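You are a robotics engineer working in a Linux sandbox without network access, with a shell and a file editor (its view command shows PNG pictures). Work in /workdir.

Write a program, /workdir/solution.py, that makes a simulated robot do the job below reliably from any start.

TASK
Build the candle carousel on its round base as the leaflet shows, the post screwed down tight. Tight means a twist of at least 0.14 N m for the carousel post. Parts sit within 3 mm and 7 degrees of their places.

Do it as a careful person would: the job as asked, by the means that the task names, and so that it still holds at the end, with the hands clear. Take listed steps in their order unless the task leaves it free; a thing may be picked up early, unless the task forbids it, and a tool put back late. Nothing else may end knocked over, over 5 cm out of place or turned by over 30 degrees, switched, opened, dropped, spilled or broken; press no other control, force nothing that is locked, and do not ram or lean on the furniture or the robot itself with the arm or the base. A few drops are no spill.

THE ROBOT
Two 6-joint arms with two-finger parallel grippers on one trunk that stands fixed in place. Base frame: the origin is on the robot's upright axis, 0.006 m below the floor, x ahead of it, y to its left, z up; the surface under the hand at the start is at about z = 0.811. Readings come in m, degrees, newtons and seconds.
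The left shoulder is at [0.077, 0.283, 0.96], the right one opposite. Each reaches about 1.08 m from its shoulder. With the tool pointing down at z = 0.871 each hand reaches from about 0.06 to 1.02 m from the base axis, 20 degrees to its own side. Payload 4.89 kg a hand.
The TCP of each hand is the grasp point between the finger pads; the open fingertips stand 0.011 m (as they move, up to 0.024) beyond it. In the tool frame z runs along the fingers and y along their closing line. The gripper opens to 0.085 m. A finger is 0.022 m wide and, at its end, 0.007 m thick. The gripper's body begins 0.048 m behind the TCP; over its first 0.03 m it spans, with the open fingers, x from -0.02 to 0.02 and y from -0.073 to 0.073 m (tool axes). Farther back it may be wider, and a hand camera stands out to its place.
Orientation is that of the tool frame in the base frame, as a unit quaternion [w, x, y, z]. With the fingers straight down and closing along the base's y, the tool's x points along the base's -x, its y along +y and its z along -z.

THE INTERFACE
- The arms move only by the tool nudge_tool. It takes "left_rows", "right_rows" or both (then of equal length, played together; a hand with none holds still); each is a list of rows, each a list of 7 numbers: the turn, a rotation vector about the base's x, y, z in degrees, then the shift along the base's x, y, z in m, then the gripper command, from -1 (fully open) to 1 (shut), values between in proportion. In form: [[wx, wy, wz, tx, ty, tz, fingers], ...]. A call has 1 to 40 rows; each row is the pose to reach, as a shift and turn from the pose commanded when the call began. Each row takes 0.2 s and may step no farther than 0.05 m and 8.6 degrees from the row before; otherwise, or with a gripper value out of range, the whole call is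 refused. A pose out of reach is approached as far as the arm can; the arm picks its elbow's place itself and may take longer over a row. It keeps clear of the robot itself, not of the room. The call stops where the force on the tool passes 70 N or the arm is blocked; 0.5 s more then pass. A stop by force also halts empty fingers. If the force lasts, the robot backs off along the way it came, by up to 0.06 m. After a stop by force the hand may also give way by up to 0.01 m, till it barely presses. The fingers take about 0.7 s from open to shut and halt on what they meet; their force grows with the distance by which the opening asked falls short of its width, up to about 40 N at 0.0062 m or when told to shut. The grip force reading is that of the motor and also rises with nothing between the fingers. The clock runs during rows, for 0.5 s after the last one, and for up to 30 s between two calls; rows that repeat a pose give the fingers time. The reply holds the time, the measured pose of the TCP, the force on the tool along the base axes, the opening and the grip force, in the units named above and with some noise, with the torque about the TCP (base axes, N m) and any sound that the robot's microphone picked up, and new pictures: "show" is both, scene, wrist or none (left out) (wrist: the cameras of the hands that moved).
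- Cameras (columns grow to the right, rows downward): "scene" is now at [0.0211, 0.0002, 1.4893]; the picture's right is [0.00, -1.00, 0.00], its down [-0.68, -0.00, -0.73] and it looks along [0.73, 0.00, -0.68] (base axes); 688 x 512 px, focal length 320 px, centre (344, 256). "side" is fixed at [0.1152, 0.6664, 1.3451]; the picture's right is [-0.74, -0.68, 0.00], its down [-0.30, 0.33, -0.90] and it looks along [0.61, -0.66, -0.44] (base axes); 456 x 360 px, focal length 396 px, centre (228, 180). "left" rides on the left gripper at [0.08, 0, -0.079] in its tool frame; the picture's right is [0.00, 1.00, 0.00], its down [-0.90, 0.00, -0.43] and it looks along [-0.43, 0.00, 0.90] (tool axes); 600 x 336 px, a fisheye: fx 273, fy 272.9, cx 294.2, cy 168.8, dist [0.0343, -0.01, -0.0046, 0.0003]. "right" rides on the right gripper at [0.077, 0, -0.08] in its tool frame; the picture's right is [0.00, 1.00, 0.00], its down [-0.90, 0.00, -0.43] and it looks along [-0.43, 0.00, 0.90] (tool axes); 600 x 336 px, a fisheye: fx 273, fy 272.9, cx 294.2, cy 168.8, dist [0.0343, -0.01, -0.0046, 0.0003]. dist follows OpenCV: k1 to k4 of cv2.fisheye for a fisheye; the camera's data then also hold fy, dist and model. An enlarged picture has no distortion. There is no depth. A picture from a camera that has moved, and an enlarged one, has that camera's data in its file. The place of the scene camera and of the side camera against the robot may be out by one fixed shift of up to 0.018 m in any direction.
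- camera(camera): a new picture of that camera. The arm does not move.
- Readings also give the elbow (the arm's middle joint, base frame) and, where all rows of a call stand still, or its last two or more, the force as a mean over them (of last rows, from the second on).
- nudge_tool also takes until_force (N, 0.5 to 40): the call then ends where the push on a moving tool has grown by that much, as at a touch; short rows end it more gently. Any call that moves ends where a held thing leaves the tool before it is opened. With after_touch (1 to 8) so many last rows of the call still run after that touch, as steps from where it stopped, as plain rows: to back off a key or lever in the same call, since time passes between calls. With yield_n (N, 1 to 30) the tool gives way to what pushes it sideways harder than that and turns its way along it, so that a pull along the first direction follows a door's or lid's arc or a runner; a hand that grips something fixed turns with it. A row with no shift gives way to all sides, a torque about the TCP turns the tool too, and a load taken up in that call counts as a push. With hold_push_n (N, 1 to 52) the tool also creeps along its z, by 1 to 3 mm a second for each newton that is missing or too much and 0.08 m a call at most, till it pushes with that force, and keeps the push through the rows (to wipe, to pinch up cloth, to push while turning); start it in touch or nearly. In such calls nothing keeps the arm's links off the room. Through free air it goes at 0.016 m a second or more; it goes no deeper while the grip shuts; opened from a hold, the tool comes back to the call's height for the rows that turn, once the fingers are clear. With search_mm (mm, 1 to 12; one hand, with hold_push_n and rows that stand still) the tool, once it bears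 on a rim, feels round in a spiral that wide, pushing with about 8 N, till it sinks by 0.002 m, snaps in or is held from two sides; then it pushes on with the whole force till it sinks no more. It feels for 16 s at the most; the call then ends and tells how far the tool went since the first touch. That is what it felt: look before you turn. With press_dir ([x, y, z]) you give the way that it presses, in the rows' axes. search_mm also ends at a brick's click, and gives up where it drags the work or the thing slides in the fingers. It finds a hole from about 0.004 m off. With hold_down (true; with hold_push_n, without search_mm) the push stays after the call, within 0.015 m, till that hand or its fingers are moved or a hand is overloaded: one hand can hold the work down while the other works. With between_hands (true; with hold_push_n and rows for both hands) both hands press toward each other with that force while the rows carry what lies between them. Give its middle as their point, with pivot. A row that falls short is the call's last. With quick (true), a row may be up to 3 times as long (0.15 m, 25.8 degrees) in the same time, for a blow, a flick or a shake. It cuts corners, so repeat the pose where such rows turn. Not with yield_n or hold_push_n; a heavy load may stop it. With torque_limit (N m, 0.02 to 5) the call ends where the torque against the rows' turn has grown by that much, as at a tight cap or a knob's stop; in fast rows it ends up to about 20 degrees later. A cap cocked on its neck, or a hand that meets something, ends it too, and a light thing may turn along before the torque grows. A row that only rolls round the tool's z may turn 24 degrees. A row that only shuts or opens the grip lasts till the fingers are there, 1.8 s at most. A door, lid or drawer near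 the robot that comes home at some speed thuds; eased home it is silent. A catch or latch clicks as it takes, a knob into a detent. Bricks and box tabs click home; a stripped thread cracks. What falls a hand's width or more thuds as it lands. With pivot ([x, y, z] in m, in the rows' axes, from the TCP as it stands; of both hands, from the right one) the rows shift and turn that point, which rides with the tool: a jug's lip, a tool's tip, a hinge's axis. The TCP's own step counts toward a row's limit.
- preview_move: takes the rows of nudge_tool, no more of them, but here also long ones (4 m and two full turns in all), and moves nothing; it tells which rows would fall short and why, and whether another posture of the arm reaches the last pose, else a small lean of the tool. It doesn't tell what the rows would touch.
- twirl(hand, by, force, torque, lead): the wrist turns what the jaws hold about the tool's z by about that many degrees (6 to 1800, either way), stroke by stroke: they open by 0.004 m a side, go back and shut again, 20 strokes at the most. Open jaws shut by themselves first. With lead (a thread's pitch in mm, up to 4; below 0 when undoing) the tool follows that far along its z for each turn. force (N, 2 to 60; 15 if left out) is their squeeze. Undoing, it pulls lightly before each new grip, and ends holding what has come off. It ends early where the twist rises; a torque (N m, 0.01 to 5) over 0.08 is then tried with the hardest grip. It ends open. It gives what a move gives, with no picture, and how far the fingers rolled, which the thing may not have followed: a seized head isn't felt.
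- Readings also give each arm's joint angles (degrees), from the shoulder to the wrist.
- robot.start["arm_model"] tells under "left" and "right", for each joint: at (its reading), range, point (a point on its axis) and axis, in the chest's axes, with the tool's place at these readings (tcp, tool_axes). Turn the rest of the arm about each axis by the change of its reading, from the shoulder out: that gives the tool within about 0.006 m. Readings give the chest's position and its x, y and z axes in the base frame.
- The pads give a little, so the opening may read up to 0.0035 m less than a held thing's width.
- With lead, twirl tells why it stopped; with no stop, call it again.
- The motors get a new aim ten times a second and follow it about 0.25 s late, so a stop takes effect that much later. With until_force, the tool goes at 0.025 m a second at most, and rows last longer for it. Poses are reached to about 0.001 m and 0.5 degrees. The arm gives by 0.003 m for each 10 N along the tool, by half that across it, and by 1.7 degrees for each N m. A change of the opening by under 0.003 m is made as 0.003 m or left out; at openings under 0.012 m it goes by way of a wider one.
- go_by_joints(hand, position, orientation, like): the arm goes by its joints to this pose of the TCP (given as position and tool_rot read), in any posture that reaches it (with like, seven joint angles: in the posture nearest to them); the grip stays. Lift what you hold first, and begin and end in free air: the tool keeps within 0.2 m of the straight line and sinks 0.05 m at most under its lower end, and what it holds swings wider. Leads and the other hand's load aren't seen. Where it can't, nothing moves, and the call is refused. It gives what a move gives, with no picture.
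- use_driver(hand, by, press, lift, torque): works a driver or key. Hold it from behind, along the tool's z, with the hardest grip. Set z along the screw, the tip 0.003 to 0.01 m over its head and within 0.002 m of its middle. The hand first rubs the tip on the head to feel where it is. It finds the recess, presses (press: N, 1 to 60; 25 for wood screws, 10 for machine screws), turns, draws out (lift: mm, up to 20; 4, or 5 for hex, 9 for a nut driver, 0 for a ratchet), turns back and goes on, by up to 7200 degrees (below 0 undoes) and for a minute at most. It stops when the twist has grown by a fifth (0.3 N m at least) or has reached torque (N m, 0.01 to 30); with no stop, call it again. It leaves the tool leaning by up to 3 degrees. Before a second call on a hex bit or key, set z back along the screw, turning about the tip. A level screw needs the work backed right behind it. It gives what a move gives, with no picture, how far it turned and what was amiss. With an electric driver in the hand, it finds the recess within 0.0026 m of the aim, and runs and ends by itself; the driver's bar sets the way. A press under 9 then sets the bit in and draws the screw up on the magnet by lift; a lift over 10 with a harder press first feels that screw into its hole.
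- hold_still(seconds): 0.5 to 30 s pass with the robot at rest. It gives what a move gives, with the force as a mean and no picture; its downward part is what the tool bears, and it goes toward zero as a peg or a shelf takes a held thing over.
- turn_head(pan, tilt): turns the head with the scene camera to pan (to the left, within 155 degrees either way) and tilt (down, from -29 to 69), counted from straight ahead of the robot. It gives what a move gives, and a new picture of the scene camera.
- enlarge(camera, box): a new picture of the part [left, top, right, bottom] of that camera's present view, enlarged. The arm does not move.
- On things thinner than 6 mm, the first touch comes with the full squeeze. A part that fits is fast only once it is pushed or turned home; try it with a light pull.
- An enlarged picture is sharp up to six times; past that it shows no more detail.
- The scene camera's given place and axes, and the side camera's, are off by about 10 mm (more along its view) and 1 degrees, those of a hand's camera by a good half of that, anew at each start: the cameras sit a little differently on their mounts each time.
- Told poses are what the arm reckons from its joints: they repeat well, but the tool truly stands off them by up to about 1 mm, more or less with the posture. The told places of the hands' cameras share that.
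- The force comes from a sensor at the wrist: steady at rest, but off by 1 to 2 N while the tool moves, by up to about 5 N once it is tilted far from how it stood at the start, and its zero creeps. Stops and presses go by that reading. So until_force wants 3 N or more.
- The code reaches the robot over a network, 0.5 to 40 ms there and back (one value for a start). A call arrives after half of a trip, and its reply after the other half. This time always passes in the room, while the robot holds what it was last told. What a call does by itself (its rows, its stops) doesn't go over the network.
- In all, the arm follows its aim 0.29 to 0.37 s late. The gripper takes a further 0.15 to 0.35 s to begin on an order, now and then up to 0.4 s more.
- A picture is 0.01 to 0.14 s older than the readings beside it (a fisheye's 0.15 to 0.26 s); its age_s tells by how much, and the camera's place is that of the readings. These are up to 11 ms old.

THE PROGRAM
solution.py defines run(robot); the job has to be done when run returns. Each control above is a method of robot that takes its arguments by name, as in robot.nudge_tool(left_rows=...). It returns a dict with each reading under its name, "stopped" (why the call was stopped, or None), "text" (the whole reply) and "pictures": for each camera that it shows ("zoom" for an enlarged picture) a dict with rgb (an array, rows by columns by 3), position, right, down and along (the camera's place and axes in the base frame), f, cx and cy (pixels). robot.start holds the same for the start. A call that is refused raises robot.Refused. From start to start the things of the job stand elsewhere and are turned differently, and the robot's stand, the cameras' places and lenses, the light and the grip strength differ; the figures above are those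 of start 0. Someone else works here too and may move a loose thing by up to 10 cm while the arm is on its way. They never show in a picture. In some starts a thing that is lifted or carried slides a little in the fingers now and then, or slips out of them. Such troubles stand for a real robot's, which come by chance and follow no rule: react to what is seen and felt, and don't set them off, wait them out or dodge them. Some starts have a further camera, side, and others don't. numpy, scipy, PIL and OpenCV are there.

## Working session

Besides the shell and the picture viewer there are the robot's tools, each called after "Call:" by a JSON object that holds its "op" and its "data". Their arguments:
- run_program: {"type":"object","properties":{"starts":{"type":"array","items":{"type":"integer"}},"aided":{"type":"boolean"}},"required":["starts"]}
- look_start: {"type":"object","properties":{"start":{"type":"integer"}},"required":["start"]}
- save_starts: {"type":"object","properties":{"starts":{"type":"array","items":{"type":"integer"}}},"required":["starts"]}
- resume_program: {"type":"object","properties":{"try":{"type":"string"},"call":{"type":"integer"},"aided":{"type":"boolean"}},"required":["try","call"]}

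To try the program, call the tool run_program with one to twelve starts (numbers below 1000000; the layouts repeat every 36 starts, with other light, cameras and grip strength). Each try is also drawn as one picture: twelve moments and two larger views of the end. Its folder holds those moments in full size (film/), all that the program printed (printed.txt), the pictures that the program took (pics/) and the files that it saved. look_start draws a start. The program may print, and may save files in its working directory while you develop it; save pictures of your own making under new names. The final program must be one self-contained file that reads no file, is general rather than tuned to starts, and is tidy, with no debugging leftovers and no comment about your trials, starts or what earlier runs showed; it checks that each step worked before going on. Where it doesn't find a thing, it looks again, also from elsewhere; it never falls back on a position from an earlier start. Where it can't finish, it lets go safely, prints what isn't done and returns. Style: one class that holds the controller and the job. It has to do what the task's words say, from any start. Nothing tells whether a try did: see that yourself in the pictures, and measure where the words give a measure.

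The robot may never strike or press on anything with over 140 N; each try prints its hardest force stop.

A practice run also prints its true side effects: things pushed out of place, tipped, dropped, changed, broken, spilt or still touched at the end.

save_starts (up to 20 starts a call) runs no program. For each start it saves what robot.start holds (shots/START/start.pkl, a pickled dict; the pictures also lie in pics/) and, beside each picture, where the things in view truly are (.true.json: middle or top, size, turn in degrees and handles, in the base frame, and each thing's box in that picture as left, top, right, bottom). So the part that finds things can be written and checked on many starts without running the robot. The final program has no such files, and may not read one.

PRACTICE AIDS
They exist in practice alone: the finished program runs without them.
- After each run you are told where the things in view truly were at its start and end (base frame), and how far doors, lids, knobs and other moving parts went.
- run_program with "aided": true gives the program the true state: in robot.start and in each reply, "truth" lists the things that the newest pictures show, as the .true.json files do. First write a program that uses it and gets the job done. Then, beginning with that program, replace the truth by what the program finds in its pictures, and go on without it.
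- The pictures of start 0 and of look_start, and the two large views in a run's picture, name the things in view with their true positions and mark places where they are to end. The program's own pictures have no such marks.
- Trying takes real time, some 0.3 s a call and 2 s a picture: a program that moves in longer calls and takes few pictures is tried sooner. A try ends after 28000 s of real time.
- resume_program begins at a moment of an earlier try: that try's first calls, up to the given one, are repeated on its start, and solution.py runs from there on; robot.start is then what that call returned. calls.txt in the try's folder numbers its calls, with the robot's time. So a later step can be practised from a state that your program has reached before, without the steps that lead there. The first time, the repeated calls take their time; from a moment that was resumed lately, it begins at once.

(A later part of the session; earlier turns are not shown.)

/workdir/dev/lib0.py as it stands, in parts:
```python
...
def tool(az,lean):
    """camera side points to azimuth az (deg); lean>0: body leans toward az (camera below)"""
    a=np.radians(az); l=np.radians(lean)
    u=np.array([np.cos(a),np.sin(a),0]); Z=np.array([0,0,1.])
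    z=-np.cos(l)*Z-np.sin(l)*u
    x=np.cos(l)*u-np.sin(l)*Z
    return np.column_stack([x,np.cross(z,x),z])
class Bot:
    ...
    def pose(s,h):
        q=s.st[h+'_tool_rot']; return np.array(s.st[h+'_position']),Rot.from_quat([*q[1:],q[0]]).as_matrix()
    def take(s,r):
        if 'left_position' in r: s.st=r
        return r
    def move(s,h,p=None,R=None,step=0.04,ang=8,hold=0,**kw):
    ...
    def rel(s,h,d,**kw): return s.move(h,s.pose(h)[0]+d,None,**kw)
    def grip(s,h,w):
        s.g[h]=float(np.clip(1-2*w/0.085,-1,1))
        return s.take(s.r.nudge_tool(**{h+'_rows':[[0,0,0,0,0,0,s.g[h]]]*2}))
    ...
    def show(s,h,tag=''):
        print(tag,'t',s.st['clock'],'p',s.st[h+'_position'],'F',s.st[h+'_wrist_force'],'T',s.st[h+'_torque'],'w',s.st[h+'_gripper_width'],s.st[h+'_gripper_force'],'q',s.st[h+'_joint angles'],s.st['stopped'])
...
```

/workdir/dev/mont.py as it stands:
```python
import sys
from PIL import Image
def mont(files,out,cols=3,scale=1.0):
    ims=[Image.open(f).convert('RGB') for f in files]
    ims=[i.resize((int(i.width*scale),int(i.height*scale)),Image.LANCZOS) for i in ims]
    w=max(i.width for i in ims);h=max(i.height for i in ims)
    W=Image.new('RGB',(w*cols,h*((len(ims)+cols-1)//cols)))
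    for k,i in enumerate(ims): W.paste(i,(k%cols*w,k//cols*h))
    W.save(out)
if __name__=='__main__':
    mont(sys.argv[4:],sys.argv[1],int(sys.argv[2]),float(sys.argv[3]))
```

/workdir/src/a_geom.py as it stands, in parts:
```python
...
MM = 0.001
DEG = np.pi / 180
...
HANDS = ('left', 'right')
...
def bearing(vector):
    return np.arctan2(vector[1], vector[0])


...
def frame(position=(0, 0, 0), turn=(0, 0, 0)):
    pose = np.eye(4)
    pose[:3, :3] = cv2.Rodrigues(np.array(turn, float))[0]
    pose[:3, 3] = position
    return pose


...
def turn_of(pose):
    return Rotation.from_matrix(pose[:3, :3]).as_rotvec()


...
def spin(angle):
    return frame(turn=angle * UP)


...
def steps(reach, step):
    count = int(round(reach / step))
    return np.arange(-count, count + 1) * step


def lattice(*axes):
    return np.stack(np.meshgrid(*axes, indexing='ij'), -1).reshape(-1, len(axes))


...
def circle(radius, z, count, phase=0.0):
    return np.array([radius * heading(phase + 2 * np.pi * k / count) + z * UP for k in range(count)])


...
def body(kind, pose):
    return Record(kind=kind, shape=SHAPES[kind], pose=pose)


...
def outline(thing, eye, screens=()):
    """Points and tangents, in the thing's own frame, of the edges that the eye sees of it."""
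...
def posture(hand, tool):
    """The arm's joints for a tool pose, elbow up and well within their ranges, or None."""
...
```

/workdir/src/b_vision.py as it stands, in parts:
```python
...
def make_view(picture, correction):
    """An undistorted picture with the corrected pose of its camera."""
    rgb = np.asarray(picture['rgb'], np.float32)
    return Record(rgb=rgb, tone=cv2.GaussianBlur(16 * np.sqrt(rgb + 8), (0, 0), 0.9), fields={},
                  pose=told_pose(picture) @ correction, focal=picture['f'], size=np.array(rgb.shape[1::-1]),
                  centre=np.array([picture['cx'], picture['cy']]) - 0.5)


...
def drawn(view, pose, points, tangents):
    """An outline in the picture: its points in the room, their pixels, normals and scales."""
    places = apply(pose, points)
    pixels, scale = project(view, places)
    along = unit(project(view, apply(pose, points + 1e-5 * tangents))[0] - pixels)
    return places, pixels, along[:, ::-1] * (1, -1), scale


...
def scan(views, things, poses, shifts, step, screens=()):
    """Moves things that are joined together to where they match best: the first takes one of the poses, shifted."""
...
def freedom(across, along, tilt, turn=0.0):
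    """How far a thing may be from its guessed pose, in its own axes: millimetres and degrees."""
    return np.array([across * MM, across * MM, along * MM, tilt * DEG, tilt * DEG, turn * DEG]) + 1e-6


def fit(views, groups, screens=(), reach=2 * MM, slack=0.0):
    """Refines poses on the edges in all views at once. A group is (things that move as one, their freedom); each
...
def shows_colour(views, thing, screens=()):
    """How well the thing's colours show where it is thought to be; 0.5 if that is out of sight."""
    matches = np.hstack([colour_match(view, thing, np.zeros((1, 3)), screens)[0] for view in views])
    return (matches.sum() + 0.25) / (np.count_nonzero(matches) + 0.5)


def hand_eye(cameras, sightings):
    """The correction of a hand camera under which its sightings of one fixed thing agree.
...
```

```bash
cd /workdir && cat > dev/e5.py <<'EOF'
def T(r,name):
    return [t for t in r.get('truth') or [] if name in t['name']]
def tr(b,*names):
    r=b.r.camera(camera='scene')
    for n in names:
        for t in T(r,n): print('   ',t['name'],t['centre'],t['yaw'],t['tilt'],t['foot_top_z'],{k:v for k,v in t.items() if k not in('name','centre','yaw','tilt','foot_top_z','box','size')})
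def run(robot):
    b=Bot(robot); h='left'
    b.move('right',[0.45,-0.4,1.15])
    R=tool(180,0)
    b.grip(h,0.04)
    b.move(h,[0.768,0.422,1.06],R,hold=2)
    b.move(h,[0.768,0.422,0.984],R,step=0.02,hold=2)
    b.grip(h,0.0); b.show(h,'gripped')
    b.move(h,[0.768,0.422,1.12],R,step=0.02)
    b.move(h,[0.599,0.04,1.12],R,hold=2)
    b.move(h,[0.599,0.04,1.025],R,step=0.02,hold=3); b.show(h,'over'); tr(b,'post','carousel base')
    r=b.move(h,[0.599,0.04,1.0],R,step=0.002,until_force=4); print(r['text']); tr(b,'post','carousel base')
    r=b.take(robot.nudge_tool(left_rows=[[0,0,0,0,0,0,1]]*5,hold_push_n=6,search_mm=4)); print(r['text']); tr(b,'post','carousel base')
    for i in range(3):
        r=b.take(robot.nudge_tool(left_rows=[[0,0,-8*(k+1),0,0,0,1] for k in range(5)],hold_push_n=5,torque_limit=0.2)); b.show(h,'roll'); tr(b,'post','carousel base')
    r=b.take(robot.twirl(hand=h,by=360,force=40,torque=0.2,lead=1.0)); print(r['text']); tr(b,'post','carousel base')
    r=b.take(robot.twirl(hand=h,by=1800,force=40,torque=0.2,lead=1.0)); print(r['text']); tr(b,'post','carousel base')
EOF
cat dev/lib0.py dev/e5.py > solution.py
```

```text
(no output)
```

Call:
{"op": "run_program", "data": {"starts": [0], "aided": true}}

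```text
start 0: the program ran to its end; ended at 140 s after 23 calls; force stops 0; side effects: none; picture: runs/008_start0/film.png
truly, at the start (base frame, m): carousel base middle [0.599, 0.04, 0.831], turned -179.0 degrees; carousel platform middle [0.614, -0.373, 0.822], turned 175.0 degrees; toy fir tree middle [0.568, 0.252, 0.843], turned 154.0 degrees; toy fir tree middle [0.631, 0.194, 0.843], turned -139.0 degrees; toy fir tree middle [0.753, 0.296, 0.841], turned -76.0 degrees; carousel sleeve middle [0.827, 0.136, 0.866], turned -90.0 degrees; carousel fan wheel middle [0.607, -0.186, 0.831], turned -93.0 degrees; short red candle middle [0.827, 0.336, 0.855], turned -90.0 degrees; short red candle middle [0.827, 0.286, 0.855], turned -90.0 degrees; short red candle middle [0.827, 0.236, 0.855], turned -90.0 degrees; short red candle middle [0.827, 0.186, 0.855], turned -90.0 degrees; carousel post middle [0.768, 0.422, 0.903], turned -72.0 degrees; slow waltzes record middle [0.593, 0.429, 0.812], turned 3.0 degrees; candle carousel leaflet middle [0.813, -0.122, 0.943], turned -89.0 degrees; harbor songs record middle [0.603, 0.229, 0.812], turned 33.0 degrees; tonearm middle [0.697, 0.625, 0.922], turned to 0.0 degrees (shut 0.0, open 39.0)
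truly, at the end (base frame, m): carousel base middle [0.596, 0.038, 0.831], turned 175.0 degrees; carousel platform middle [0.614, -0.373, 0.822], turned 175.0 degrees; toy fir tree middle [0.568, 0.252, 0.843], turned 154.0 degrees; toy fir tree middle [0.631, 0.194, 0.843], turned -139.0 degrees; toy fir tree middle [0.753, 0.296, 0.841], turned -76.0 degrees; carousel sleeve middle [0.827, 0.136, 0.866], turned -90.0 degrees; carousel fan wheel middle [0.607, -0.186, 0.831], turned -93.0 degrees; short red candle middle [0.827, 0.336, 0.855], turned -90.0 degrees; short red candle middle [0.827, 0.286, 0.855], turned -90.0 degrees; short red candle middle [0.827, 0.236, 0.855], turned -90.0 degrees; short red candle middle [0.827, 0.186, 0.855], turned -90.0 degrees; carousel post middle [0.596, 0.038, 0.927], turned -55.0 degrees; harbor songs record middle [0.603, 0.229, 0.812], turned 33.0 degrees; candle carousel leaflet middle [0.813, -0.122, 0.943], turned -89.0 degrees; candle block middle [0.827, 0.236, 0.823], turned -90.0 degrees; sideboard top right drawer middle [0.622, -0.065, 0.659], slid to 0.0 (shut 0.0, open 0.29)
truly, parts that move: tonearm turns from 0 (shut) to 39 (open) degrees: 0 at the start, 0 to 0 on the way, 0 at the end; tonearm needle slides from 0 (shut) to 12 (open) mm: 0.1 at the start, 0.1 to 0.1 on the way, 0.1 at the end; sideboard top right drawer slides from 0 (shut) to 290 (open) mm: 0 at the start, 0 to 0 on the way, 0 at the end
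 1.0107] F [-2.5, -1.6, 4.5] T [0.0, 0.03, 0.03] w 0.006 38.4 q [23.7, 22.9, 0.0, 81.7, 104.6, 89.8, -55.9] None
    carousel post [0.596, 0.037, 0.93] -152.0 0 [0.837, 1.022] {}
    carousel base [0.596, 0.037, 0.831] -171.0 0 [0.811, 0.852] {}
roll t 42.4 p [0.5956, 0.0374, 1.0105] F [-2.8, -1.7, 4.4] T [-0.14, 0.05, 0.02] w 0.006 38.0 q [23.7, 22.9, 0.0, 81.7, 104.5, 89.8, -96.2] None
    carousel post [0.596, 0.037, 0.93] 168.0 0 [0.837, 1.022] {}
    carousel base [0.596, 0.037, 0.831] -171.0 0 [0.811, 0.852] {}
clock: 72.0
left_position: [0.5951, 0.038, 1.0097]
left_tool_rot: [0.0, 0.864, 0.503, -0.003]
left_wrist_force: [0.6, -0.2, -0.3]
left_mean force: [0.55, -0.11, -0.26]
left_torque: [0.03, 0.08, 0.0]
left_gripper_width: 0.0127
left_gripper_force: 0.0
left_joint angles: [23.7, 22.8, 0.0, 81.9, 104.5, 89.7, -96.0]
left_elbow: [0.2079, 0.3471, 1.3519]
right_position: [0.45, -0.3998, 1.1502]
right_tool_rot: [0.0, 0.001, 1.0, 0.0]
right_wrist_force: [0.2, 0.8, 0.0]
right_mean force: [0.36, 0.7, 0.15]
right_torque: [-0.09, 0.04, 0.0]
right_gripper_width: 0.0852
right_gripper_force: 0.1
right_joint angles: [-17.1, -17.0, 0.0, 103.2, 86.2, 90.0, -17.1]
right_elbow: [-0.0569, -0.377, 1.3659]
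chest position: [-0.0001, 0.0001, 0.9599]
chest axes: [[1.0, 0.0, 0.0], [0.0, 1.0, 0.0], [0.0, 0.0, 1.0]]
head pan, tilt: [0.2, 43.0]
fingers rolled: 360.0
strokes: 3
    carousel post [0.595, 0.038, 0.929] 168.0 0 [0.836, 1.021] {}
    carousel base [0.595, 0.038, 0.831] -173.0 0 [0.811, 0.852] {}
clock: 139.7
left_position: [0.5947, 0.0381, 1.008]
left_tool_rot: [0.002, 1.0, 0.006, -0.008]
left_wrist_force: [0.7, 0.2, 0.1]
left_mean force: [0.67, 0.44, 0.22]
left_torque: [-0.02, 0.08, 0.0]
left_gripper_width: 0.0127
left_gripper_force: 0.0
left_joint angles: [23.5, 23.1, 0.0, 81.6, 104.0, 89.4, -155.8]
left_elbow: [0.21, 0.3469, 1.351]
right_position: [0.45, -0.3998, 1.1502]
right_tool_rot: [0.0, 0.001, 1.0, 0.0]
right_wrist_force: [0.3, 0.7, 0.2]
right_mean force: [0.34, 0.81, 0.28]
right_torque: [-0.09, 0.06, 0.0]
right_gripper_width: 0.0852
right_gripper_force: 0.1
right_joint angles: [-17.1, -17.0, 0.0, 103.2, 86.2, 90.0, -17.1]
right_elbow: [-0.0569, -0.377, 1.3659]
chest position: [-0.0001, 0.0001, 0.9599]
chest axes: [[1.0, 0.0, 0.0], [0.0, 1.0, 0.0], [0.0, 0.0, 1.0]]
head pan, tilt: [0.2, 43.0]
fingers rolled: 960.0
strokes: 6
    carousel post [0.596, 0.038, 0.927] -55.0 0 [0.835, 1.02] {}
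    carousel base [0.596, 0.038, 0.831] 175.0 0 [0.811, 0.852] {}
```

```bash
cd /workdir && grep -v -E "^(right_|chest|head|left_elbow)" runs/008_start0/printed.txt | cut -c1-220 | head -60
```

```text
gripped t 9.5 p [0.7681, 0.4215, 0.9841] F [-0.1, 0.5, 0.3] T [-0.04, -0.04, 0.01] w 0.006 37.9 q [-11.0, 30.6, 0.0, 74.1, 104.6, 90.0, -11.0] None
over t 17.2 p [0.5987, 0.0397, 1.0252] F [-0.1, 0.2, -0.3] T [-0.03, -0.01, 0.0] w 0.006 38.0 q [23.5, 22.6, 0.0, 80.0, 102.7, 90.1, 23.5] None
    carousel post [0.599, 0.039, 0.944] -72.0 0 [0.852, 1.037] {}
    carousel base [0.599, 0.04, 0.831] -179.0 0 [0.811, 0.852] {}
STOP left stopped in row 10 (left hand): the force on the tool changed by as much as was asked; the commanded pose now lies on the row's line, as far along as the tool got
clock: 19.7
left_position: [0.5992, 0.0405, 1.0112]
left_tool_rot: [0.001, 0.0, 1.0, 0.0]
left_wrist_force: [0.3, 0.2, 1.0]
left_torque: [0.01, 0.02, 0.02]
left_gripper_width: 0.006
left_gripper_force: 37.7
left_joint angles: [23.4, 23.0, 0.0, 81.6, 104.6, 90.1, 23.5]
left joints allow a turn about the tool's z of: [190.0, -150.0]
stopped in row 10 (left hand): the force on the tool changed by as much as was asked; the commanded pose now lies on the row's line, as far along as the tool got
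    carousel post [0.599, 0.04, 0.93] -72.0 0 [0.838, 1.023] {}
    carousel base [0.599, 0.04, 0.831] -179.0 0 [0.811, 0.852] {}
clock: 37.0
left_position: [0.5976, 0.0378, 1.0113]
left_tool_rot: [0.004, 0.0, 1.0, 0.0]
left_wrist_force: [3.8, -1.3, 3.5]
left_mean force: [-0.17, 0.4, 5.82]
left_torque: [-0.01, -0.11, 0.01]
left_gripper_width: 0.006
left_gripper_force: 38.0
left_joint angles: [23.8, 22.8, 0.0, 81.8, 105.0, 90.1, 23.8]
left joints allow a turn about the tool's z of: [190.0, -150.0]
the left tool went since the first touch: [-0.0018, -0.0028, 0.0]
    carousel post [0.598, 0.037, 0.93] -73.0 0 [0.838, 1.023] {}
    carousel base [0.598, 0.037, 0.831] -170.0 0 [0.811, 0.852] {}
roll t 38.9 p [0.5958, 0.0375, 1.0108] F [-0.3, -1.9, 3.9] T [-0.1, -0.03, 0.02] w 0.006 38.1 q [23.7, 22.8, 0.0, 81.8, 104.7, 89.8, -16.1] None
    carousel post [0.596, 0.037, 0.93] -113.0 0 [0.838, 1.023] {}
    carousel base [0.596, 0.037, 0.831] -171.0 0 [0.811, 0.852] {}
roll t 40.6 p [0.5958, 0.0374, 1.0107] F [-2.5, -1.6, 4.5] T [0.0, 0.03, 0.03] w 0.006 38.4 q [23.7, 22.9, 0.0, 81.7, 104.6, 89.8, -55.9] None
    carousel post [0.596, 0.037, 0.93] -152.0 0 [0.837, 1.022] {}
    carousel base [0.596, 0.037, 0.831] -171.0 0 [0.811, 0.852] {}
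roll t 42.4 p [0.5956, 0.0374, 1.0105] F [-2.8, -1.7, 4.4] T [-0.14, 0.05, 0.02] w 0.006 38.0 q [23.7, 22.9, 0.0, 81.7, 104.5, 89.8, -96.2] None
    carousel post [0.596, 0.037, 0.93] 168.0 0 [0.837, 1.022] {}
    carousel base [0.596, 0.037, 0.831] -171.0 0 [0.811, 0.852] {}
clock: 72.0
left_position: [0.5951, 0.038, 1.0097]
left_tool_rot: [0.0, 0.864, 0.503, -0.003]
left_wrist_force: [0.6, -0.2, -0.3]
left_mean force: [0.55, -0.11, -0.26]
left_torque: [0.03, 0.08, 0.0]
left_gripper_width: 0.0127
left_gripper_force: 0.0
left_joint angles: [23.7, 22.8, 0.0, 81.9, 104.5, 89.7, -96.0]
fingers rolled: 360.0
strokes: 3
    carousel post [0.595, 0.038, 0.929] 168.0 0 [0.836, 1.021] {}
    carousel base [0.595, 0.038, 0.831] -173.0 0 [0.811, 0.852] {}
clock: 139.7
left_position: [0.5947, 0.0381, 1.008]
left_tool_rot: [0.002, 1.0, 0.006, -0.008]
left_wrist_force: [0.7, 0.2, 0.1]
left_mean force: [0.67, 0.44, 0.22]
left_torque: [-0.02, 0.08, 0.0]
left_gripper_width: 0.0127
left_gripper_force: 0.0
```

View /workdir/runs/008_start0/film.png

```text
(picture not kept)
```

```bash
cd /workdir && cut -c1-120 runs/008_start0/calls.txt | tail -8; cat > dev/e6.py <<'EOF'
def T(r,name):
    return [t for t in r.get('truth') or [] if name in t['name']]
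def tr(b,*names,cam='scene'):
    r=b.r.camera(camera=cam)
    print('   ',' | '.join(f"{t['name'][-6:]} {t['centre']} {t['yaw']} {t['tilt']} {t['foot_top_z']}" for n in names for t in T(r,n)))
def brief(r):
    print(' ; '.join(l for l in r['text'].split('\n') if not l.startswith(('chest','head','left_elb','right_elb','left_joint a','right_joint a','left_tool','right_tool','right_pos','right_gr','right_wr'))))
def run(robot):
    b=Bot(robot); h='left'
    a=np.radians(-173+45); cup=np.array([0.595+0.067*np.cos(a),0.038+0.067*np.sin(a),0.846])
    R=tool(np.degrees(a)+180,-35)
    b.grip('right',0.045)
    p=cup+[0,0,0.004]-R[:,2]*0.016
    b.move('right',p-R[:,2]*0.1,R,hold=2)
    b.move('right',p,R,step=0.01,until_force=5); b.show('right','at cup')
    b.grip('right',0); b.show('right','held'); tr(b,'post','carousel base',cam='right')
    r=b.take(robot.twirl(hand=h,by=1200,force=40,torque=0.2,lead=1.0)); brief(r); print(list(r)); tr(b,'post','carousel base',cam='right')
    b.grip(h,0); b.show(h,'g')
    for i in range(8):
        r=b.take(robot.nudge_tool(left_rows=[[0,0,-1.5*(k+1),0,0,0,1] for k in range(2)])); 
        ts=[b.take(robot.hold_still(seconds=0.5)) for _ in range(4)]
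        print(i,[t['left_torque'][2] for t in ts],[t['right_torque'][2] for t in ts],r.get('sound'),r['stopped']); tr(b,'post','carousel base',cam='right')
    brief(ts[-1])
EOF
cat dev/lib0.py dev/e6.py > solution.py
```

```text
16 40.6 s nudge_tool
17 40.6 s camera
18 42.4 s nudge_tool
19 42.4 s camera
20 72.0 s twirl
21 72.0 s camera
22 139.7 s twirl
23 139.7 s camera
```

Call:
{"op": "resume_program", "data": {"try": "008_start0", "call": 20, "aided": true}}

```text
start 0: the program ran to its end; ended at 194 s after 56 calls; force stops 0; side effects: cc base is still touched; cc post is still touched; picture: runs/009_start0/film.png
truly, at the start (base frame, m): carousel base middle [0.599, 0.04, 0.831], turned -179.0 degrees; carousel platform middle [0.614, -0.373, 0.822], turned 175.0 degrees; toy fir tree middle [0.568, 0.252, 0.843], turned 154.0 degrees; toy fir tree middle [0.631, 0.194, 0.843], turned -139.0 degrees; toy fir tree middle [0.753, 0.296, 0.841], turned -76.0 degrees; carousel sleeve middle [0.827, 0.136, 0.866], turned -90.0 degrees; carousel fan wheel middle [0.607, -0.186, 0.831], turned -93.0 degrees; short red candle middle [0.827, 0.336, 0.855], turned -90.0 degrees; short red candle middle [0.827, 0.286, 0.855], turned -90.0 degrees; short red candle middle [0.827, 0.236, 0.855], turned -90.0 degrees; short red candle middle [0.827, 0.186, 0.855], turned -90.0 degrees; carousel post middle [0.768, 0.422, 0.903], turned -72.0 degrees; slow waltzes record middle [0.593, 0.429, 0.812], turned 3.0 degrees; candle carousel leaflet middle [0.813, -0.122, 0.943], turned -89.0 degrees; harbor songs record middle [0.603, 0.229, 0.812], turned 33.0 degrees; tonearm middle [0.697, 0.625, 0.922], turned to 0.0 degrees (shut 0.0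, open 39.0)
truly, at the end (base frame, m): carousel base middle [0.587, 0.042, 0.832], turned -165.0 degrees; carousel platform middle [0.614, -0.373, 0.822], turned 175.0 degrees; toy fir tree middle [0.568, 0.252, 0.843], turned 154.0 degrees; toy fir tree middle [0.631, 0.194, 0.843], turned -139.0 degrees; toy fir tree middle [0.753, 0.296, 0.841], turned -76.0 degrees; carousel sleeve middle [0.827, 0.136, 0.866], turned -90.0 degrees; carousel fan wheel middle [0.607, -0.186, 0.831], turned -93.0 degrees; short red candle middle [0.827, 0.336, 0.855], turned -90.0 degrees; short red candle middle [0.827, 0.286, 0.855], turned -90.0 degrees; short red candle middle [0.827, 0.236, 0.855], turned -90.0 degrees; short red candle middle [0.827, 0.186, 0.855], turned -90.0 degrees; carousel post middle [0.586, 0.04, 0.929], turned -35.0 degrees; sideboard top right drawer middle [0.622, -0.065, 0.659], slid to 0.0 (shut 0.0, open 0.29); harbor songs record middle [0.603, 0.229, 0.812], turned 33.0 degrees; candle carousel leaflet middle [0.813, -0.122, 0.943], turned -89.0 degrees; candle block middle [0.827, 0.236, 0.823], turned -90.0 degrees
truly, parts that move: tonearm turns from 0 (shut) to 39 (open) degrees: 0 at the start, 0 to 0 on the way, 0 at the end; tonearm needle slides from 0 (shut) to 12 (open) mm: 0.1 at the start, 0.1 to 0.1 on the way, 0.1 at the end; sideboard top right drawer slides from 0 (shut) to 290 (open) mm: 0 at the start, 0 to 0 on the way, 0 at the end
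0.1, -0.21, -1.76] ; right_torque: [-0.32, -0.19, -0.16] ; fingers rolled: 960.0 ; strokes: 6
['stopped', 'text', 'clock', 'left_position', 'left_tool_rot', 'left_wrist_force', 'left_mean force', 'left_torque', 'left_gripper_width', 'left_gripper_force', 'left_joint angles', 'left_elbow', 'right_position', 'right_tool_rot', 'right_wrist_force', 'right_mean force', 'right_torque', 'right_gripper_width', 'right_gripper_force', 'right_joint angles', 'right_elbow', 'chest position', 'chest axes', 'head pan, tilt', 'fingers rolled', 'strokes', 'truth', 'pictures']
    l post [0.587, 0.043, 0.927] -35.0 0 [0.835, 1.02] | l base [0.587, 0.043, 0.831] -165.0 0 [0.811, 0.852]
g t 153.2 p [0.5869, 0.0416, 1.007] F [0.5, 3.6, -0.1] T [0.28, 0.02, 0.0] w 0.006 37.4 q [23.6, 22.1, 0.0, 83.2, 104.5, 89.7, -156.0] None
0 [0.03, 0.03, 0.01, 0.01] [-0.34, -0.34, -0.31, -0.32] None None
    l post [0.587, 0.042, 0.928] -35.0 0 [0.835, 1.02] | l base [0.587, 0.042, 0.832] -165.0 0 [0.81, 0.853]
1 [0.04, 0.04, 0.03, 0.02] [-0.33, -0.32, -0.37, -0.33] None None
    l post [0.587, 0.041, 0.928] -35.0 0 [0.835, 1.02] | l base [0.587, 0.042, 0.832] -165.0 0 [0.81, 0.853]
2 [0.06, 0.04, 0.04, 0.04] [-0.35, -0.32, -0.33, -0.31] None None
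    l post [0.587, 0.041, 0.928] -35.0 0 [0.835, 1.02] | l base [0.587, 0.042, 0.832] -165.0 0 [0.81, 0.853]
3 [0.04, 0.04, 0.03, 0.02] [-0.33, -0.35, -0.3, -0.3] None None
    l post [0.587, 0.042, 0.928] -35.0 0 [0.835, 1.02] | l base [0.587, 0.042, 0.832] -165.0 0 [0.81, 0.853]
4 [0.04, 0.03, 0.03, 0.01] [-0.34, -0.33, -0.31, -0.3] None None
    l post [0.587, 0.042, 0.928] -35.0 0 [0.835, 1.02] | l base [0.587, 0.042, 0.832] -165.0 0 [0.81, 0.853]
5 [0.02, 0.01, 0.01, 0.0] [-0.29, -0.3, -0.31, -0.3] None None
    l post [0.587, 0.042, 0.928] -35.0 0 [0.835, 1.02] | l base [0.587, 0.042, 0.831] -165.0 0 [0.81, 0.852]
6 [0.01, 0.0, 0.0, 0.0] [-0.23, -0.27, -0.3, -0.26] None None
    l post [0.587, 0.041, 0.928] -35.0 1 [0.835, 1.021] | l base [0.587, 0.042, 0.832] -165.0 1 [0.81, 0.853]
7 [0.03, 0.03, 0.01, 0.01] [-0.35, -0.33, -0.33, -0.3] None None
    l post [0.586, 0.04, 0.929] -35.0 1 [0.836, 1.021] | l base [0.587, 0.042, 0.832] -165.0 1 [0.81, 0.855]
clock: 194.2 ; left_position: [0.586, 0.0393, 1.0076] ; left_wrist_force: [2.3, 6.1, 1.5] ; left_mean force: [2.18, 6.19, 1.4] ; left_torque: [0.31, 0.06, 0.01] ; left_gripper_width: 0.006 ; left_gripper_force: 38.2 ; right_mean force: [-1.66, -3.49, -1.6] ; right_torque: [-0.08, -0.12, -0.3]
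```

```bash
cd /workdir && head -5 runs/009_start0/printed.txt | cut -c1-420; ls runs/009_start0/pics | head -30; ls runs/009_start0/film
```

```text
at cup t 82.9 p [0.5483, -0.0221, 0.8635] F [-0.7, 0.9, -1.3] T [-0.08, -0.19, -0.14] w 0.0451 0.1 q [19.9, 25.5, 0.0, 122.3, 178.2, 72.2, 152.9] None
held t 84.6 p [0.5483, -0.0225, 0.8636] F [-1.8, -0.4, -0.5] T [-0.27, -0.45, -0.27] w 0.0192 39.9 q [19.9, 25.5, 0.0, 122.3, 178.1, 72.2, 152.9] None
    l post [0.595, 0.038, 0.929] 168.0 0 [0.836, 1.021] | l base [0.595, 0.038, 0.831] -173.0 0 [0.811, 0.852]
clock: 151.7 ; left_position: [0.5867, 0.0405, 1.0071] ; left_wrist_force: [0.0, 0.1, -0.1] ; left_mean force: [-0.16, 1.06, -0.12] ; left_torque: [-0.01, -0.01, 0.0] ; left_gripper_width: 0.0127 ; left_gripper_force: 0.1 ; right_mean force: [-0.1, -0.21, -1.76] ; right_torque: [-0.32, -0.19, -0.16] ; fingers rolled: 960.0 ; strokes: 6
['stopped', 'text', 'clock', 'left_position', 'left_tool_rot', 'left_wrist_force', 'left_mean force', 'left_torque', 'left_gripper_width', 'left_gripper_force', 'left_joint angles', 'left_elbow', 'right_position', 'right_tool_rot', 'right_wrist_force', 'right_mean force', 'right_torque', 'right_gripper_width', 'right_gripper_force', 'right_joint angles', 'right_elbow', 'chest position', 'chest axes', 'head pan, tilt'
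034_right.json
034_right.png
037_right.json
037_right.png
044_right.json
044_right.png
051_right.json
051_right.png
057_right.json
057_right.png
064_right.json
064_right.png
071_right.json
071_right.png
077_right.json
077_right.png
084_right.json
084_right.png
090_right.json
090_right.png
00_0s.png
01_6s.png
02_17s.png
03_37s.png
04_42s.png
05_72s.png
06_85s.png
07_152s.png
08_160s.png
09_170s.png
10_189s.png
11_194s.png
```

```bash
cd /workdir && python dev/mont.py dev/a.png 2 1 runs/009_start0/pics/034_right.png runs/009_start0/pics/037_right.png
```

```text
(no output)
```

View /workdir/dev/a.png

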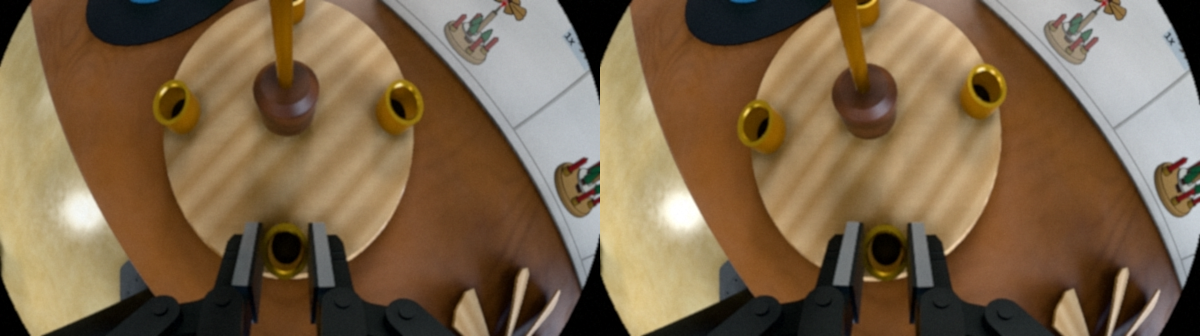

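```bash
cd /workdir && grep -n twirl runs/009_start0/calls.txt; python - <<'EOF'
s=open('/workdir/dev/e6.py').read()
s=s[:s.index('def run')]
open('/workdir/dev/lib1.py','w').write(s)
EOF
cat > dev/e7.py <<'EOF'
def run(robot):
    b=Bot(robot); h='left'
    b.grip(h,0.05); b.rel(h,[0,0,0.06])
    foot=np.array([0.587,0.043,0.835+0.019])
    R=tool(125,40)
    p=foot-R[:,2]*0.012
    b.move(h,p-R[:,2]*0.22,R)
    b.move(h,p-R[:,2]*0.06,R,hold=2)
    b.move(h,p,R,step=0.01,until_force=5); b.show(h,'at foot')
    def mean(n=6):
        ts=[b.take(robot.hold_still(seconds=0.5)) for _ in range(n)]
        return np.mean([t['left_torque'] for t in ts],0),np.mean([t['left_mean force'] for t in ts],0),np.mean([t['right_mean force'] for t in ts],0),np.std([t['left_torque'][2] for t in ts])
    t0,f0,g0,_=mean()
    b.grip(h,0); b.show(h,'g'); tr(b,'post','carousel base',cam='right')
    for i in range(22):
        p,R=b.pose(h); piv=R[:,2]*0.012
        r=b.take(robot.nudge_tool(left_rows=[[0,0,-1.0*(k+1),0,0,0,1] for k in range(2)],pivot=[float(x) for x in piv]))
        t,f,g,sd=mean(4)
        print(i,'%.3f'%((t-t0)-np.cross(piv,f-f0))[2],np.round(f-f0,1),np.round(g-g0,1),[ (k,r[k]) for k in r if 'sound' in k or 'hear' in k],r['stopped'],end=' '); 
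        tt=b.r.camera(camera='right'); print([t['yaw'] for n in ('post','carousel base') for t in T(tt,n)])
        if 'crack' in r['text']: print(r['text'])
EOF
cat dev/lib0.py dev/lib1.py dev/e7.py > solution.py
```

```text
20:20 72.0 s twirl
26:26 151.7 s twirl
```

Call:
{"op": "resume_program", "data": {"try": "009_start0", "call": 26, "aided": true}}

```text
start 0: the program ran to its end; ended at 284 s after 145 calls; force stops 0; side effects: cc base is still touched; cc post is still touched; picture: runs/010_start0/film.png
truly, at the start (base frame, m): carousel base middle [0.599, 0.04, 0.831], turned -179.0 degrees; carousel platform middle [0.614, -0.373, 0.822], turned 175.0 degrees; toy fir tree middle [0.568, 0.252, 0.843], turned 154.0 degrees; toy fir tree middle [0.631, 0.194, 0.843], turned -139.0 degrees; toy fir tree middle [0.753, 0.296, 0.841], turned -76.0 degrees; carousel sleeve middle [0.827, 0.136, 0.866], turned -90.0 degrees; carousel fan wheel middle [0.607, -0.186, 0.831], turned -93.0 degrees; short red candle middle [0.827, 0.336, 0.855], turned -90.0 degrees; short red candle middle [0.827, 0.286, 0.855], turned -90.0 degrees; short red candle middle [0.827, 0.236, 0.855], turned -90.0 degrees; short red candle middle [0.827, 0.186, 0.855], turned -90.0 degrees; carousel post middle [0.768, 0.422, 0.903], turned -72.0 degrees; slow waltzes record middle [0.593, 0.429, 0.812], turned 3.0 degrees; candle carousel leaflet middle [0.813, -0.122, 0.943], turned -89.0 degrees; harbor songs record middle [0.603, 0.229, 0.812], turned 33.0 degrees; tonearm middle [0.697, 0.625, 0.922], turned to 0.0 degrees (shut 0.0, open 39.0)
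truly, at the end (base frame, m): carousel base middle [0.588, 0.043, 0.831], turned -166.0 degrees; carousel platform middle [0.614, -0.373, 0.822], turned 175.0 degrees; toy fir tree middle [0.568, 0.252, 0.843], turned 154.0 degrees; toy fir tree middle [0.631, 0.194, 0.843], turned -139.0 degrees; toy fir tree middle [0.753, 0.296, 0.841], turned -76.0 degrees; carousel sleeve middle [0.827, 0.136, 0.866], turned -90.0 degrees; carousel fan wheel middle [0.607, -0.186, 0.831], turned -93.0 degrees; short red candle middle [0.827, 0.336, 0.855], turned -90.0 degrees; short red candle middle [0.827, 0.286, 0.855], turned -90.0 degrees; short red candle middle [0.827, 0.236, 0.855], turned -90.0 degrees; short red candle middle [0.827, 0.186, 0.855], turned -90.0 degrees; carousel post middle [0.588, 0.043, 0.927], turned -59.0 degrees; harbor songs record middle [0.603, 0.229, 0.812], turned 33.0 degrees; sideboard top right drawer middle [0.622, -0.065, 0.659], slid to 0.0 (shut 0.0, open 0.29); candle carousel leaflet middle [0.813, -0.122, 0.943], turned -89.0 degrees; candle block middle [0.827, 0.236, 0.823], turned -90.0 degrees
truly, parts that move: tonearm turns from 0 (shut) to 39 (open) degrees: 0 at the start, 0 to 0 on the way, 0 at the end; sideboard top right drawer slides from 0 (shut) to 290 (open) mm: 0 at the start, 0 to 0 on the way, 0 at the end
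at foot t 163.6 p [0.5832, 0.0493, 0.8631] F [-2.6, 0.6, -0.2] T [-0.12, -0.3, 0.22] w 0.0499 0.1 q [13.5, 27.9, 0.0, 122.0, 181.5, 64.5, -34.4] None
g t 171.3 p [0.5826, 0.0495, 0.8633] F [-4.4, -0.4, -0.4] T [-0.15, -0.25, 0.17] w 0.0276 39.7 q [13.5, 27.8, 0.0, 122.1, 181.5, 64.4, -34.5] None
    l post [0.586, 0.043, 0.927] -35.0 0 [0.835, 1.02] | l base [0.586, 0.043, 0.831] -164.0 0 [0.811, 0.852]
0 0.093 [-0.9 -1.   0.1] [ 1.2  0.4 -0.3] [] None [-36.0, -164.0]
1 0.133 [-0.8 -1.2  0.2] [ 1.6  0.5 -0.3] [] None [-38.0, -165.0]
2 0.107 [-1.2 -1.5  0.3] [ 2.   0.6 -0.1] [] None [-40.0, -165.0]
3 0.132 [-0.8 -1.  -0. ] [ 1.3  0.2 -0.1] [] None [-42.0, -165.0]
4 0.197 [-0.7 -1.7 -0. ] [ 0.9  0.1 -0.3] [] None [-44.0, -165.0]
5 0.199 [-1.6 -2.9 -0.3] [ 1.9  2.1 -1. ] [] None [-45.0, -165.0]
6 0.200 [-0.8 -1.9 -0.2] [ 1.3  1.2 -1. ] [] None [-47.0, -165.0]
7 0.277 [-2.3 -2.6 -0. ] [ 2.3  1.7 -0.9] [] None [-49.0, -165.0]
8 0.262 [-1.2 -1.9 -0.2] [ 1.2  1.1 -0.7] [] None [-51.0, -165.0]
9 0.276 [-0.9 -1.4 -0.3] [ 0.9  0.8 -0.7] [] None [-53.0, -165.0]
10 0.328 [-1.3 -3.9  0.1] [ 1.   2.4 -0.7] [] None [-54.0, -165.0]
11 0.233 [-1.4 -2.6 -0.3] [ 2.   1.2 -0.5] [] None [-56.0, -165.0]
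12 0.293 [-1.2 -2.  -0.1] [ 1.2  1.4 -0.4] [] None [-58.0, -165.0]
13 0.345 [-1.1 -2.5 -0.3] [ 1.3  2.  -0.5] [] None [-59.0, -165.0]
14 0.347 [-1.1 -2.7 -0.3] [ 1.4  1.7 -0.3] [] None [-59.0, -165.0]
15 0.398 [-0.1 -2.4 -0.7] [ 0.6  0.9 -0.3] [] None [-59.0, -166.0]
16 0.559 [-0.3 -2.3 -0.5] [ 0.3  1.  -0. ] [] None [-59.0, -166.0]
17 0.624 [ 2.2 -2.1 -0.6] [-1.4  0.8 -0. ] [] None [-60.0, -166.0]
18 0.551 [-0.1 -2.2 -1. ] [ 0.2  1.3 -0. ] [] None [-60.0, -166.0]
19 0.561 [ 0.8 -4.4 -0.2] [-0.4  2.5 -0.1] [] None [-60.0, -166.0]
20 0.568 [ 0.1 -4.  -0.3] [ 0.1  2.5 -0.1] [] None [-60.0, -166.0]
21 0.397 [-0.1 -5.1 -0.1] [ 0.8  3.7 -0.1] [] None [-59.0, -166.0]
```

```bash
cd /workdir && cat > dev/t2.py <<'EOF'
import sys,glob,pickle,time
exec(open('/workdir/src/a_geom.py').read()+open('/workdir/src/b_vision.py').read())
st=pickle.load(open('shots/0/start.pkl','rb'))
am=st['arm_model']
for h in HANDS: print([ (j['range']) for j in am[h]['joints']] if 'joints' in am[h] else am[h].keys())
L=pickle.load(open('runs/006_start0/log.pkl','rb'))
print(len(L),[(e['cam'][0],e['tag']) for e in L])
last=None
for e in L[::4]:
    h=e['cam']
    if h not in HANDS: continue
    s=e['st']; q=s[h+'_tool_rot']; T=frame(s[h+'_position'],Rotation.from_quat([*q[1:],q[0]]).as_rotvec())
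    j=posture(h,T)
    print(h,s[h+'_joint angles'],None if j is None else (round(j.yaw/DEG,1),round(j.roll/DEG,1),np.round(j.links[0][1]-s[h+'_elbow'],3),np.round(j.links[1][0]-s[h+'_elbow'],3)))
EOF
python dev/t2.py
```

```text
dict_keys(['at', 'range', 'point', 'axis', 'slides', 'tcp', 'tool_axes'])
dict_keys(['at', 'range', 'point', 'axis', 'slides', 'tcp', 'tool_axes'])
87 [('l', 'base_wide'), ('l', 'base'), ('l', 'base_wide'), ('l', 'base'), ('l', 'base_wide'), ('l', 'base'), ('l', 'base_wide'), ('l', 'base'), ('l', 'stud'), ('l', 'cup'), ('l', 'fingL'), ('l', 'fingR'), ('l', 'fingC'), ('l', 'base_wide'), ('l', 'base'), ('l', 'base_wide'), ('l', 'base'), ('l', 'tree_wide'), ('l', 'tree'), ('l', 'tree_wide'), ('l', 'tree'), ('l', 'tree_wide'), ('l', 'tree'), ('l', 'tree_wide'), ('l', 'tree'), ('l', 'candle_wide'), ('l', 'candle'), ('l', 'candle_wide'), ('l', 'candle'), ('l', 'candle_wide'), ('l', 'candle'), ('l', 'sleeve_wide'), ('l', 'sleeve'), ('l', 'sleeve_wide'), ('l', 'sleeve'), ('l', 'sleeve_wide'), ('l', 'sleeve'), ('l', 'post_wide'), ('l', 'post'), ('l', 'postfoot'), ('l', 'posttop'), ('l', 'post_wide'), ('l', 'post'), ('l', 'postfoot'), ('l', 'posttop'), ('l', 'post_wide'), ('l', 'post'), ('l', 'postfoot'), ('l', 'posttop'), ('r', 'base_wide'), ('r', 'base'), ('r', 'base_wide'), ('r', 'base'), ('r', 'base_wide'), ('r', 'base'), ('r', 'base_wide'), ('r', 'base'), ('r', 'stud'), ('r', 'cup'), ('r', 'fingL'), ('r', 'fingR'), ('r', 'fingC'), ('r', 'base_wide'), ('r', 'base'), ('r', 'base_wide'), ('r', 'base'), ('r', 'fan_wide'), ('r', 'fan'), ('r', 'fanhub'), ('r', 'fan_wide'), ('r', 'fan'), ('r', 'fanhub'), ('r', 'fan_wide'), ('r', 'fan'), ('r', 'fanhub'), ('r', 'fan_wide'), ('r', 'fan'), ('r', 'fanhub'), ('r', 'platform_wide'), ('r', 'platform'), ('r', 'platform_wide'),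 ('r', 'platform'), ('r', 'platform_wide'), ('r', 'platform'), ('r', 'platform_wide'), ('r', 'platform'), ('s', 'scene')]
left [24.5, 20.4, 0.0, 88.9, 109.6, 89.7, 24.6] (np.float64(-24.5), np.float64(24.5), array([-0.053, -0.115,  0.001]), array([0.002, 0.007, 0.001]))
left [26.3, 24.5, 0.0, 82.8, 107.1, 90.0, 86.2] (np.float64(-26.3), np.float64(86.3), array([-0.056, -0.114, -0.   ]), array([ 0.003,  0.006, -0.   ]))
left [34.8, 12.1, 0.0, 119.4, 156.9, 106.7, 31.1] (np.float64(-34.8), np.float64(31.1), array([-0.073, -0.105, -0.   ]), array([ 0.004,  0.005, -0.   ]))
left [34.8, 12.1, 0.0, 119.4, 156.9, 106.6, 30.9] (np.float64(-34.8), np.float64(30.9), array([-0.073, -0.105, -0.   ]), array([ 0.004,  0.005, -0.   ]))
left [17.5, 33.3, 0.0, 67.2, 84.0, 77.7, 35.7] (np.float64(-17.5), np.float64(35.8), array([-0.039, -0.121,  0.   ]), array([0.001, 0.007, 0.   ]))
left [5.6, 0.4, 0.0, 138.5, 168.5, 92.8, 4.9] (np.float64(-5.6), np.float64(5.0), array([-0.012, -0.127, -0.   ]), array([ 0.001,  0.007, -0.   ]))
left [-15.8, -2.2, 0.0, 142.1, 161.5, 61.8, -50.7] (np.float64(15.9), np.float64(-50.6), array([ 0.035, -0.123, -0.   ]), array([-0.002,  0.006, -0.   ]))
left [0.0, 24.1, 0.0, 107.9, 167.3, 90.0, 0.0] (np.float64(-0.0), np.float64(-0.1), array([-0.   , -0.127, -0.   ]), array([-0.   ,  0.007, -0.   ]))
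left [3.8, 29.2, 0.0, 87.7, 137.5, 75.4, -33.6] (np.float64(-3.8), np.float64(-33.6), array([-0.009, -0.126, -0.   ]), array([-0.   ,  0.007, -0.   ]))
left [11.4, 28.0, 0.0, 104.4, 172.1, 91.1, 0.9] (np.float64(-11.3), np.float64(0.9), array([-0.025, -0.125,  0.   ]), array([0.002, 0.007, 0.   ]))
left [-20.3, 2.6, 0.0, 133.8, 179.6, 76.3, -14.7] (np.float64(20.3), np.float64(-14.6), array([ 0.044, -0.119, -0.001]), array([-0.003,  0.007, -0.001]))
left [4.2, 10.6, 0.0, 116.5, 160.1, 114.0, 32.1] (np.float64(-4.3), np.float64(32.1), array([-0.01 , -0.126, -0.   ]), array([-0.   ,  0.007, -0.   ]))
left [-23.5, 5.4, 0.0, 107.3, 131.2, 72.9, -40.8] (np.float64(23.5), np.float64(-40.6), array([ 0.05 , -0.117,  0.   ]), array([-0.004,  0.006,  0.   ]))
right [32.2, 31.6, 0.0, 72.1, 103.5, 90.0, 91.7] (np.float64(32.2), np.float64(-91.7), array([-0.068,  0.108,  0.   ]), array([ 0.003, -0.006,  0.   ]))
right [41.9, 19.0, 0.0, 109.0, 151.2, 109.7, 37.9] (np.float64(41.9), np.float64(-37.8), array([-0.085,  0.094, -0.   ]), array([ 0.004, -0.006, -0.   ]))
right [41.9, 19.0, 0.0, 109.0, 151.2, 109.7, 37.9] (np.float64(41.9), np.float64(-37.8), array([-0.085,  0.094, -0.   ]), array([ 0.004, -0.006, -0.   ]))
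right [23.6, 39.2, 0.0, 57.8, 82.2, 76.6, 41.6] (np.float64(23.6), np.float64(-41.6), array([-0.05 ,  0.116,  0.   ]), array([ 0.003, -0.006,  0.   ]))
right [10.7, 13.6, 0.0, 100.8, 114.6, 90.4, 10.5] (np.float64(10.7), np.float64(-10.5), array([-0.024,  0.124,  0.   ]), array([ 0.001, -0.007,  0.   ]))
right [21.1, 22.5, 0.0, 146.4, 219.1, 106.5, 13.4] (np.float64(21.2), np.float64(-13.5), array([-0.046,  0.119, -0.   ]), array([ 0.002, -0.006, -0.   ]))
right [-8.7, 1.5, 0.0, 131.0, 149.2, 64.6, -55.1] (np.float64(-8.7), np.float64(55.1), array([ 0.02 ,  0.126, -0.   ]), array([-0.001, -0.007, -0.   ]))
right [-13.6, 4.9, 0.0, 138.8, 172.9, 83.2, -11.9] (np.float64(-13.7), np.float64(11.9), array([0.03 , 0.124, 0.   ]), array([-0.002, -0.007,  0.   ]))
right [1.4, 10.1, 0.0, 125.6, 154.8, 106.5, 38.4] (np.float64(1.4), np.float64(-38.4), array([-0.003,  0.127,  0.   ]), array([ 0.   , -0.007,  0.   ]))
```

```bash
cd /workdir && cat > dev/v.py <<'EOF'
import sys,glob,pickle,time
sys.path.insert(0,'/workdir/dev')
exec(open('/workdir/src/a_geom.py').read()+open('/workdir/src/b_vision.py').read())
np.set_printoptions(precision=2,suppress=True,linewidth=200)
def overlay(view,things,screens=(),im=None):
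    im=view.rgb.astype(np.uint8).copy() if im is None else im
    for t in things:
        for q in drawn(view,t.pose,*outline(t,view.pose[:3,3],[*screens,*(o for o in things if o is not t)]))[1]: cv2.circle(im,tuple(np.int32(np.round(np.clip(q,-99,2000)*8))),6,(0,255,255),-1,cv2.LINE_AA,3)
    return im
def sheet(ims,cols,size=400,out='/workdir/dev/a.png'):
    T=[]
    for im in ims:
        k=size/max(im.shape[:2]); im=cv2.resize(im,None,fx=k,fy=k,interpolation=cv2.INTER_AREA); t=np.zeros((size,size,3),np.uint8); t[:im.shape[0],:im.shape[1]]=im[:size,:size]; T.append(t)
    T+=[np.zeros_like(T[0])]*(-len(T)%cols)
    cv2.imwrite(out,np.vstack([np.hstack(T[i:i+cols]) for i in range(0,len(T),cols)])[:,:,::-1])
def desc(p): return f"{p[:3,3]*1000} tilt {p[:2,2]/DEG} yaw {bearing(p[:3,0])/DEG:.2f}"
EOF
cat > dev/t3.py <<'EOF'
exec(open('/workdir/dev/v.py').read())
st=pickle.load(open('shots/0/start.pkl','rb'))
print(st['arm_model']['left']['range'],st['arm_model']['right']['range'])
L=pickle.load(open('runs/006_start0/log.pkl','rb'))
ims=[]
for h in HANDS:
    cams,seen=[],[]
    for e in L:
        if e['cam']==h and e['tag']=='base':
            t0=time.time()
            v=make_view(e['pic'],np.eye(4)); b=body('base',frame((0.61,0.03,0.81))@spin(5*DEG))
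            for doubt,step,turn in((20,4,8),(5,1.25,3)):
                scan([v],[b],[b.pose@spin(a) for a in steps(turn*DEG,turn/3*DEG)],lattice(steps(doubt,step),steps(doubt,step),steps(doubt*1.5,step*2.5))*MM@v.pose[:3,:3].T,step*MM)
            t1=time.time()
            q=fit([v],[([b],freedom(10,10,3,5))])
            print(h,desc(b.pose),q,shows_colour([v],b).round(2),'%.2f %.2f'%(t1-t0,time.time()-t1))
            cams.append(v.pose); seen.append(b.pose); ims.append(overlay(v,[b]))
    for n in(3,4,6):
        c,p,r=hand_eye(cams[:n],seen[:n]); print(n,c[:3,3]*1000,turn_of(c)/DEG,desc(p),r*1000)
sheet(ims[:6],3)
EOF
python dev/t3.py
```

```text
[[-170.0, 170.0], [-95.0, 112.0], [0.0, 0.0], [2.0, 164.0], [-66.0, 273.0], [-170.0, 170.0], [-175.0, 175.0]] [[-170.0, 170.0], [-95.0, 112.0], [0.0, 0.0], [2.0, 164.0], [-66.0, 273.0], [-170.0, 170.0], [-175.0, 175.0]]
left [589.88  39.67 808.89] tilt [-0.29  0.38] yaw 1.64 [0.8] 0.95 0.16 0.01
left [593.57  47.78 809.05] tilt [0.25 0.49] yaw 1.64 [0.81] 0.93 0.12 0.01
left [594.81  32.54 808.84] tilt [-0.46 -0.16] yaw 1.62 [0.8] 0.93 0.12 0.01
left [591.84  39.54 804.36] tilt [-0.23  0.61] yaw 1.36 [0.8] 0.94 0.12 0.01
left [596.61  47.56 804.97] tilt [0.65 0.4 ] yaw 1.42 [0.81] 0.62 0.12 0.01
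left [590.59  36.95 811.98] tilt [-0.28  0.05] yaw 1.75 [0.78] 0.94 0.12 0.01
3 [-1.09 12.06 -0.92] [0.38 0.37 0.17] [598.63  40.5  814.29] tilt [ 0.09 -0.04] yaw 1.64 0.12057826404798216
4 [-0.05 10.4   2.61] [0.37 0.12 0.69] [598.69  40.48 810.33] tilt [ 0.1  -0.03] yaw 1.07 0.19973744008661143
6 [-0.13 10.33  2.58] [0.36 0.13 0.68] [598.67  40.47 810.29] tilt [ 0.1  -0.03] yaw 1.08 0.22799878592427714
right [601.19  35.29 821.84] tilt [-0.24  0.18] yaw 0.64 [0.76] 0.93 0.12 0.02
right [596.61  36.02 821.78] tilt [0.04 0.24] yaw 0.67 [0.75] 0.92 0.12 0.01
right [603.78  39.14 821.83] tilt [-0.21 -0.08] yaw 0.64 [0.75] 0.95 0.13 0.01
right [595.45  35.46 821.33] tilt [-0.13 -0.06] yaw 0.62 [0.76] 0.94 0.12 0.01
right [603.08  36.05 821.68] tilt [ 0.04 -0.24] yaw 0.60 [0.73] 0.94 0.12 0.01
right [603.02  33.75 820.5 ] tilt [-0.12  0.41] yaw 0.73 [0.73] 0.94 0.13 0.01
3 [ 3.35  0.36 -3.06] [ 0.2   0.18 -0.03] [599.32  39.65 824.35] tilt [-0.01  0.01] yaw 0.76 0.13367424827646218
4 [ 2.83 -5.47  8.92] [ 0.19  0.3  -0.27] [599.24  39.62 811.05] tilt [0.01 0.01] yaw 1.02 0.13165162871060085
6 [ 2.73 -5.39  9.05] [ 0.22  0.34 -0.33] [599.29  39.65 810.92] tilt [0.02 0.01] yaw 1.09 0.1975528266626725
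```

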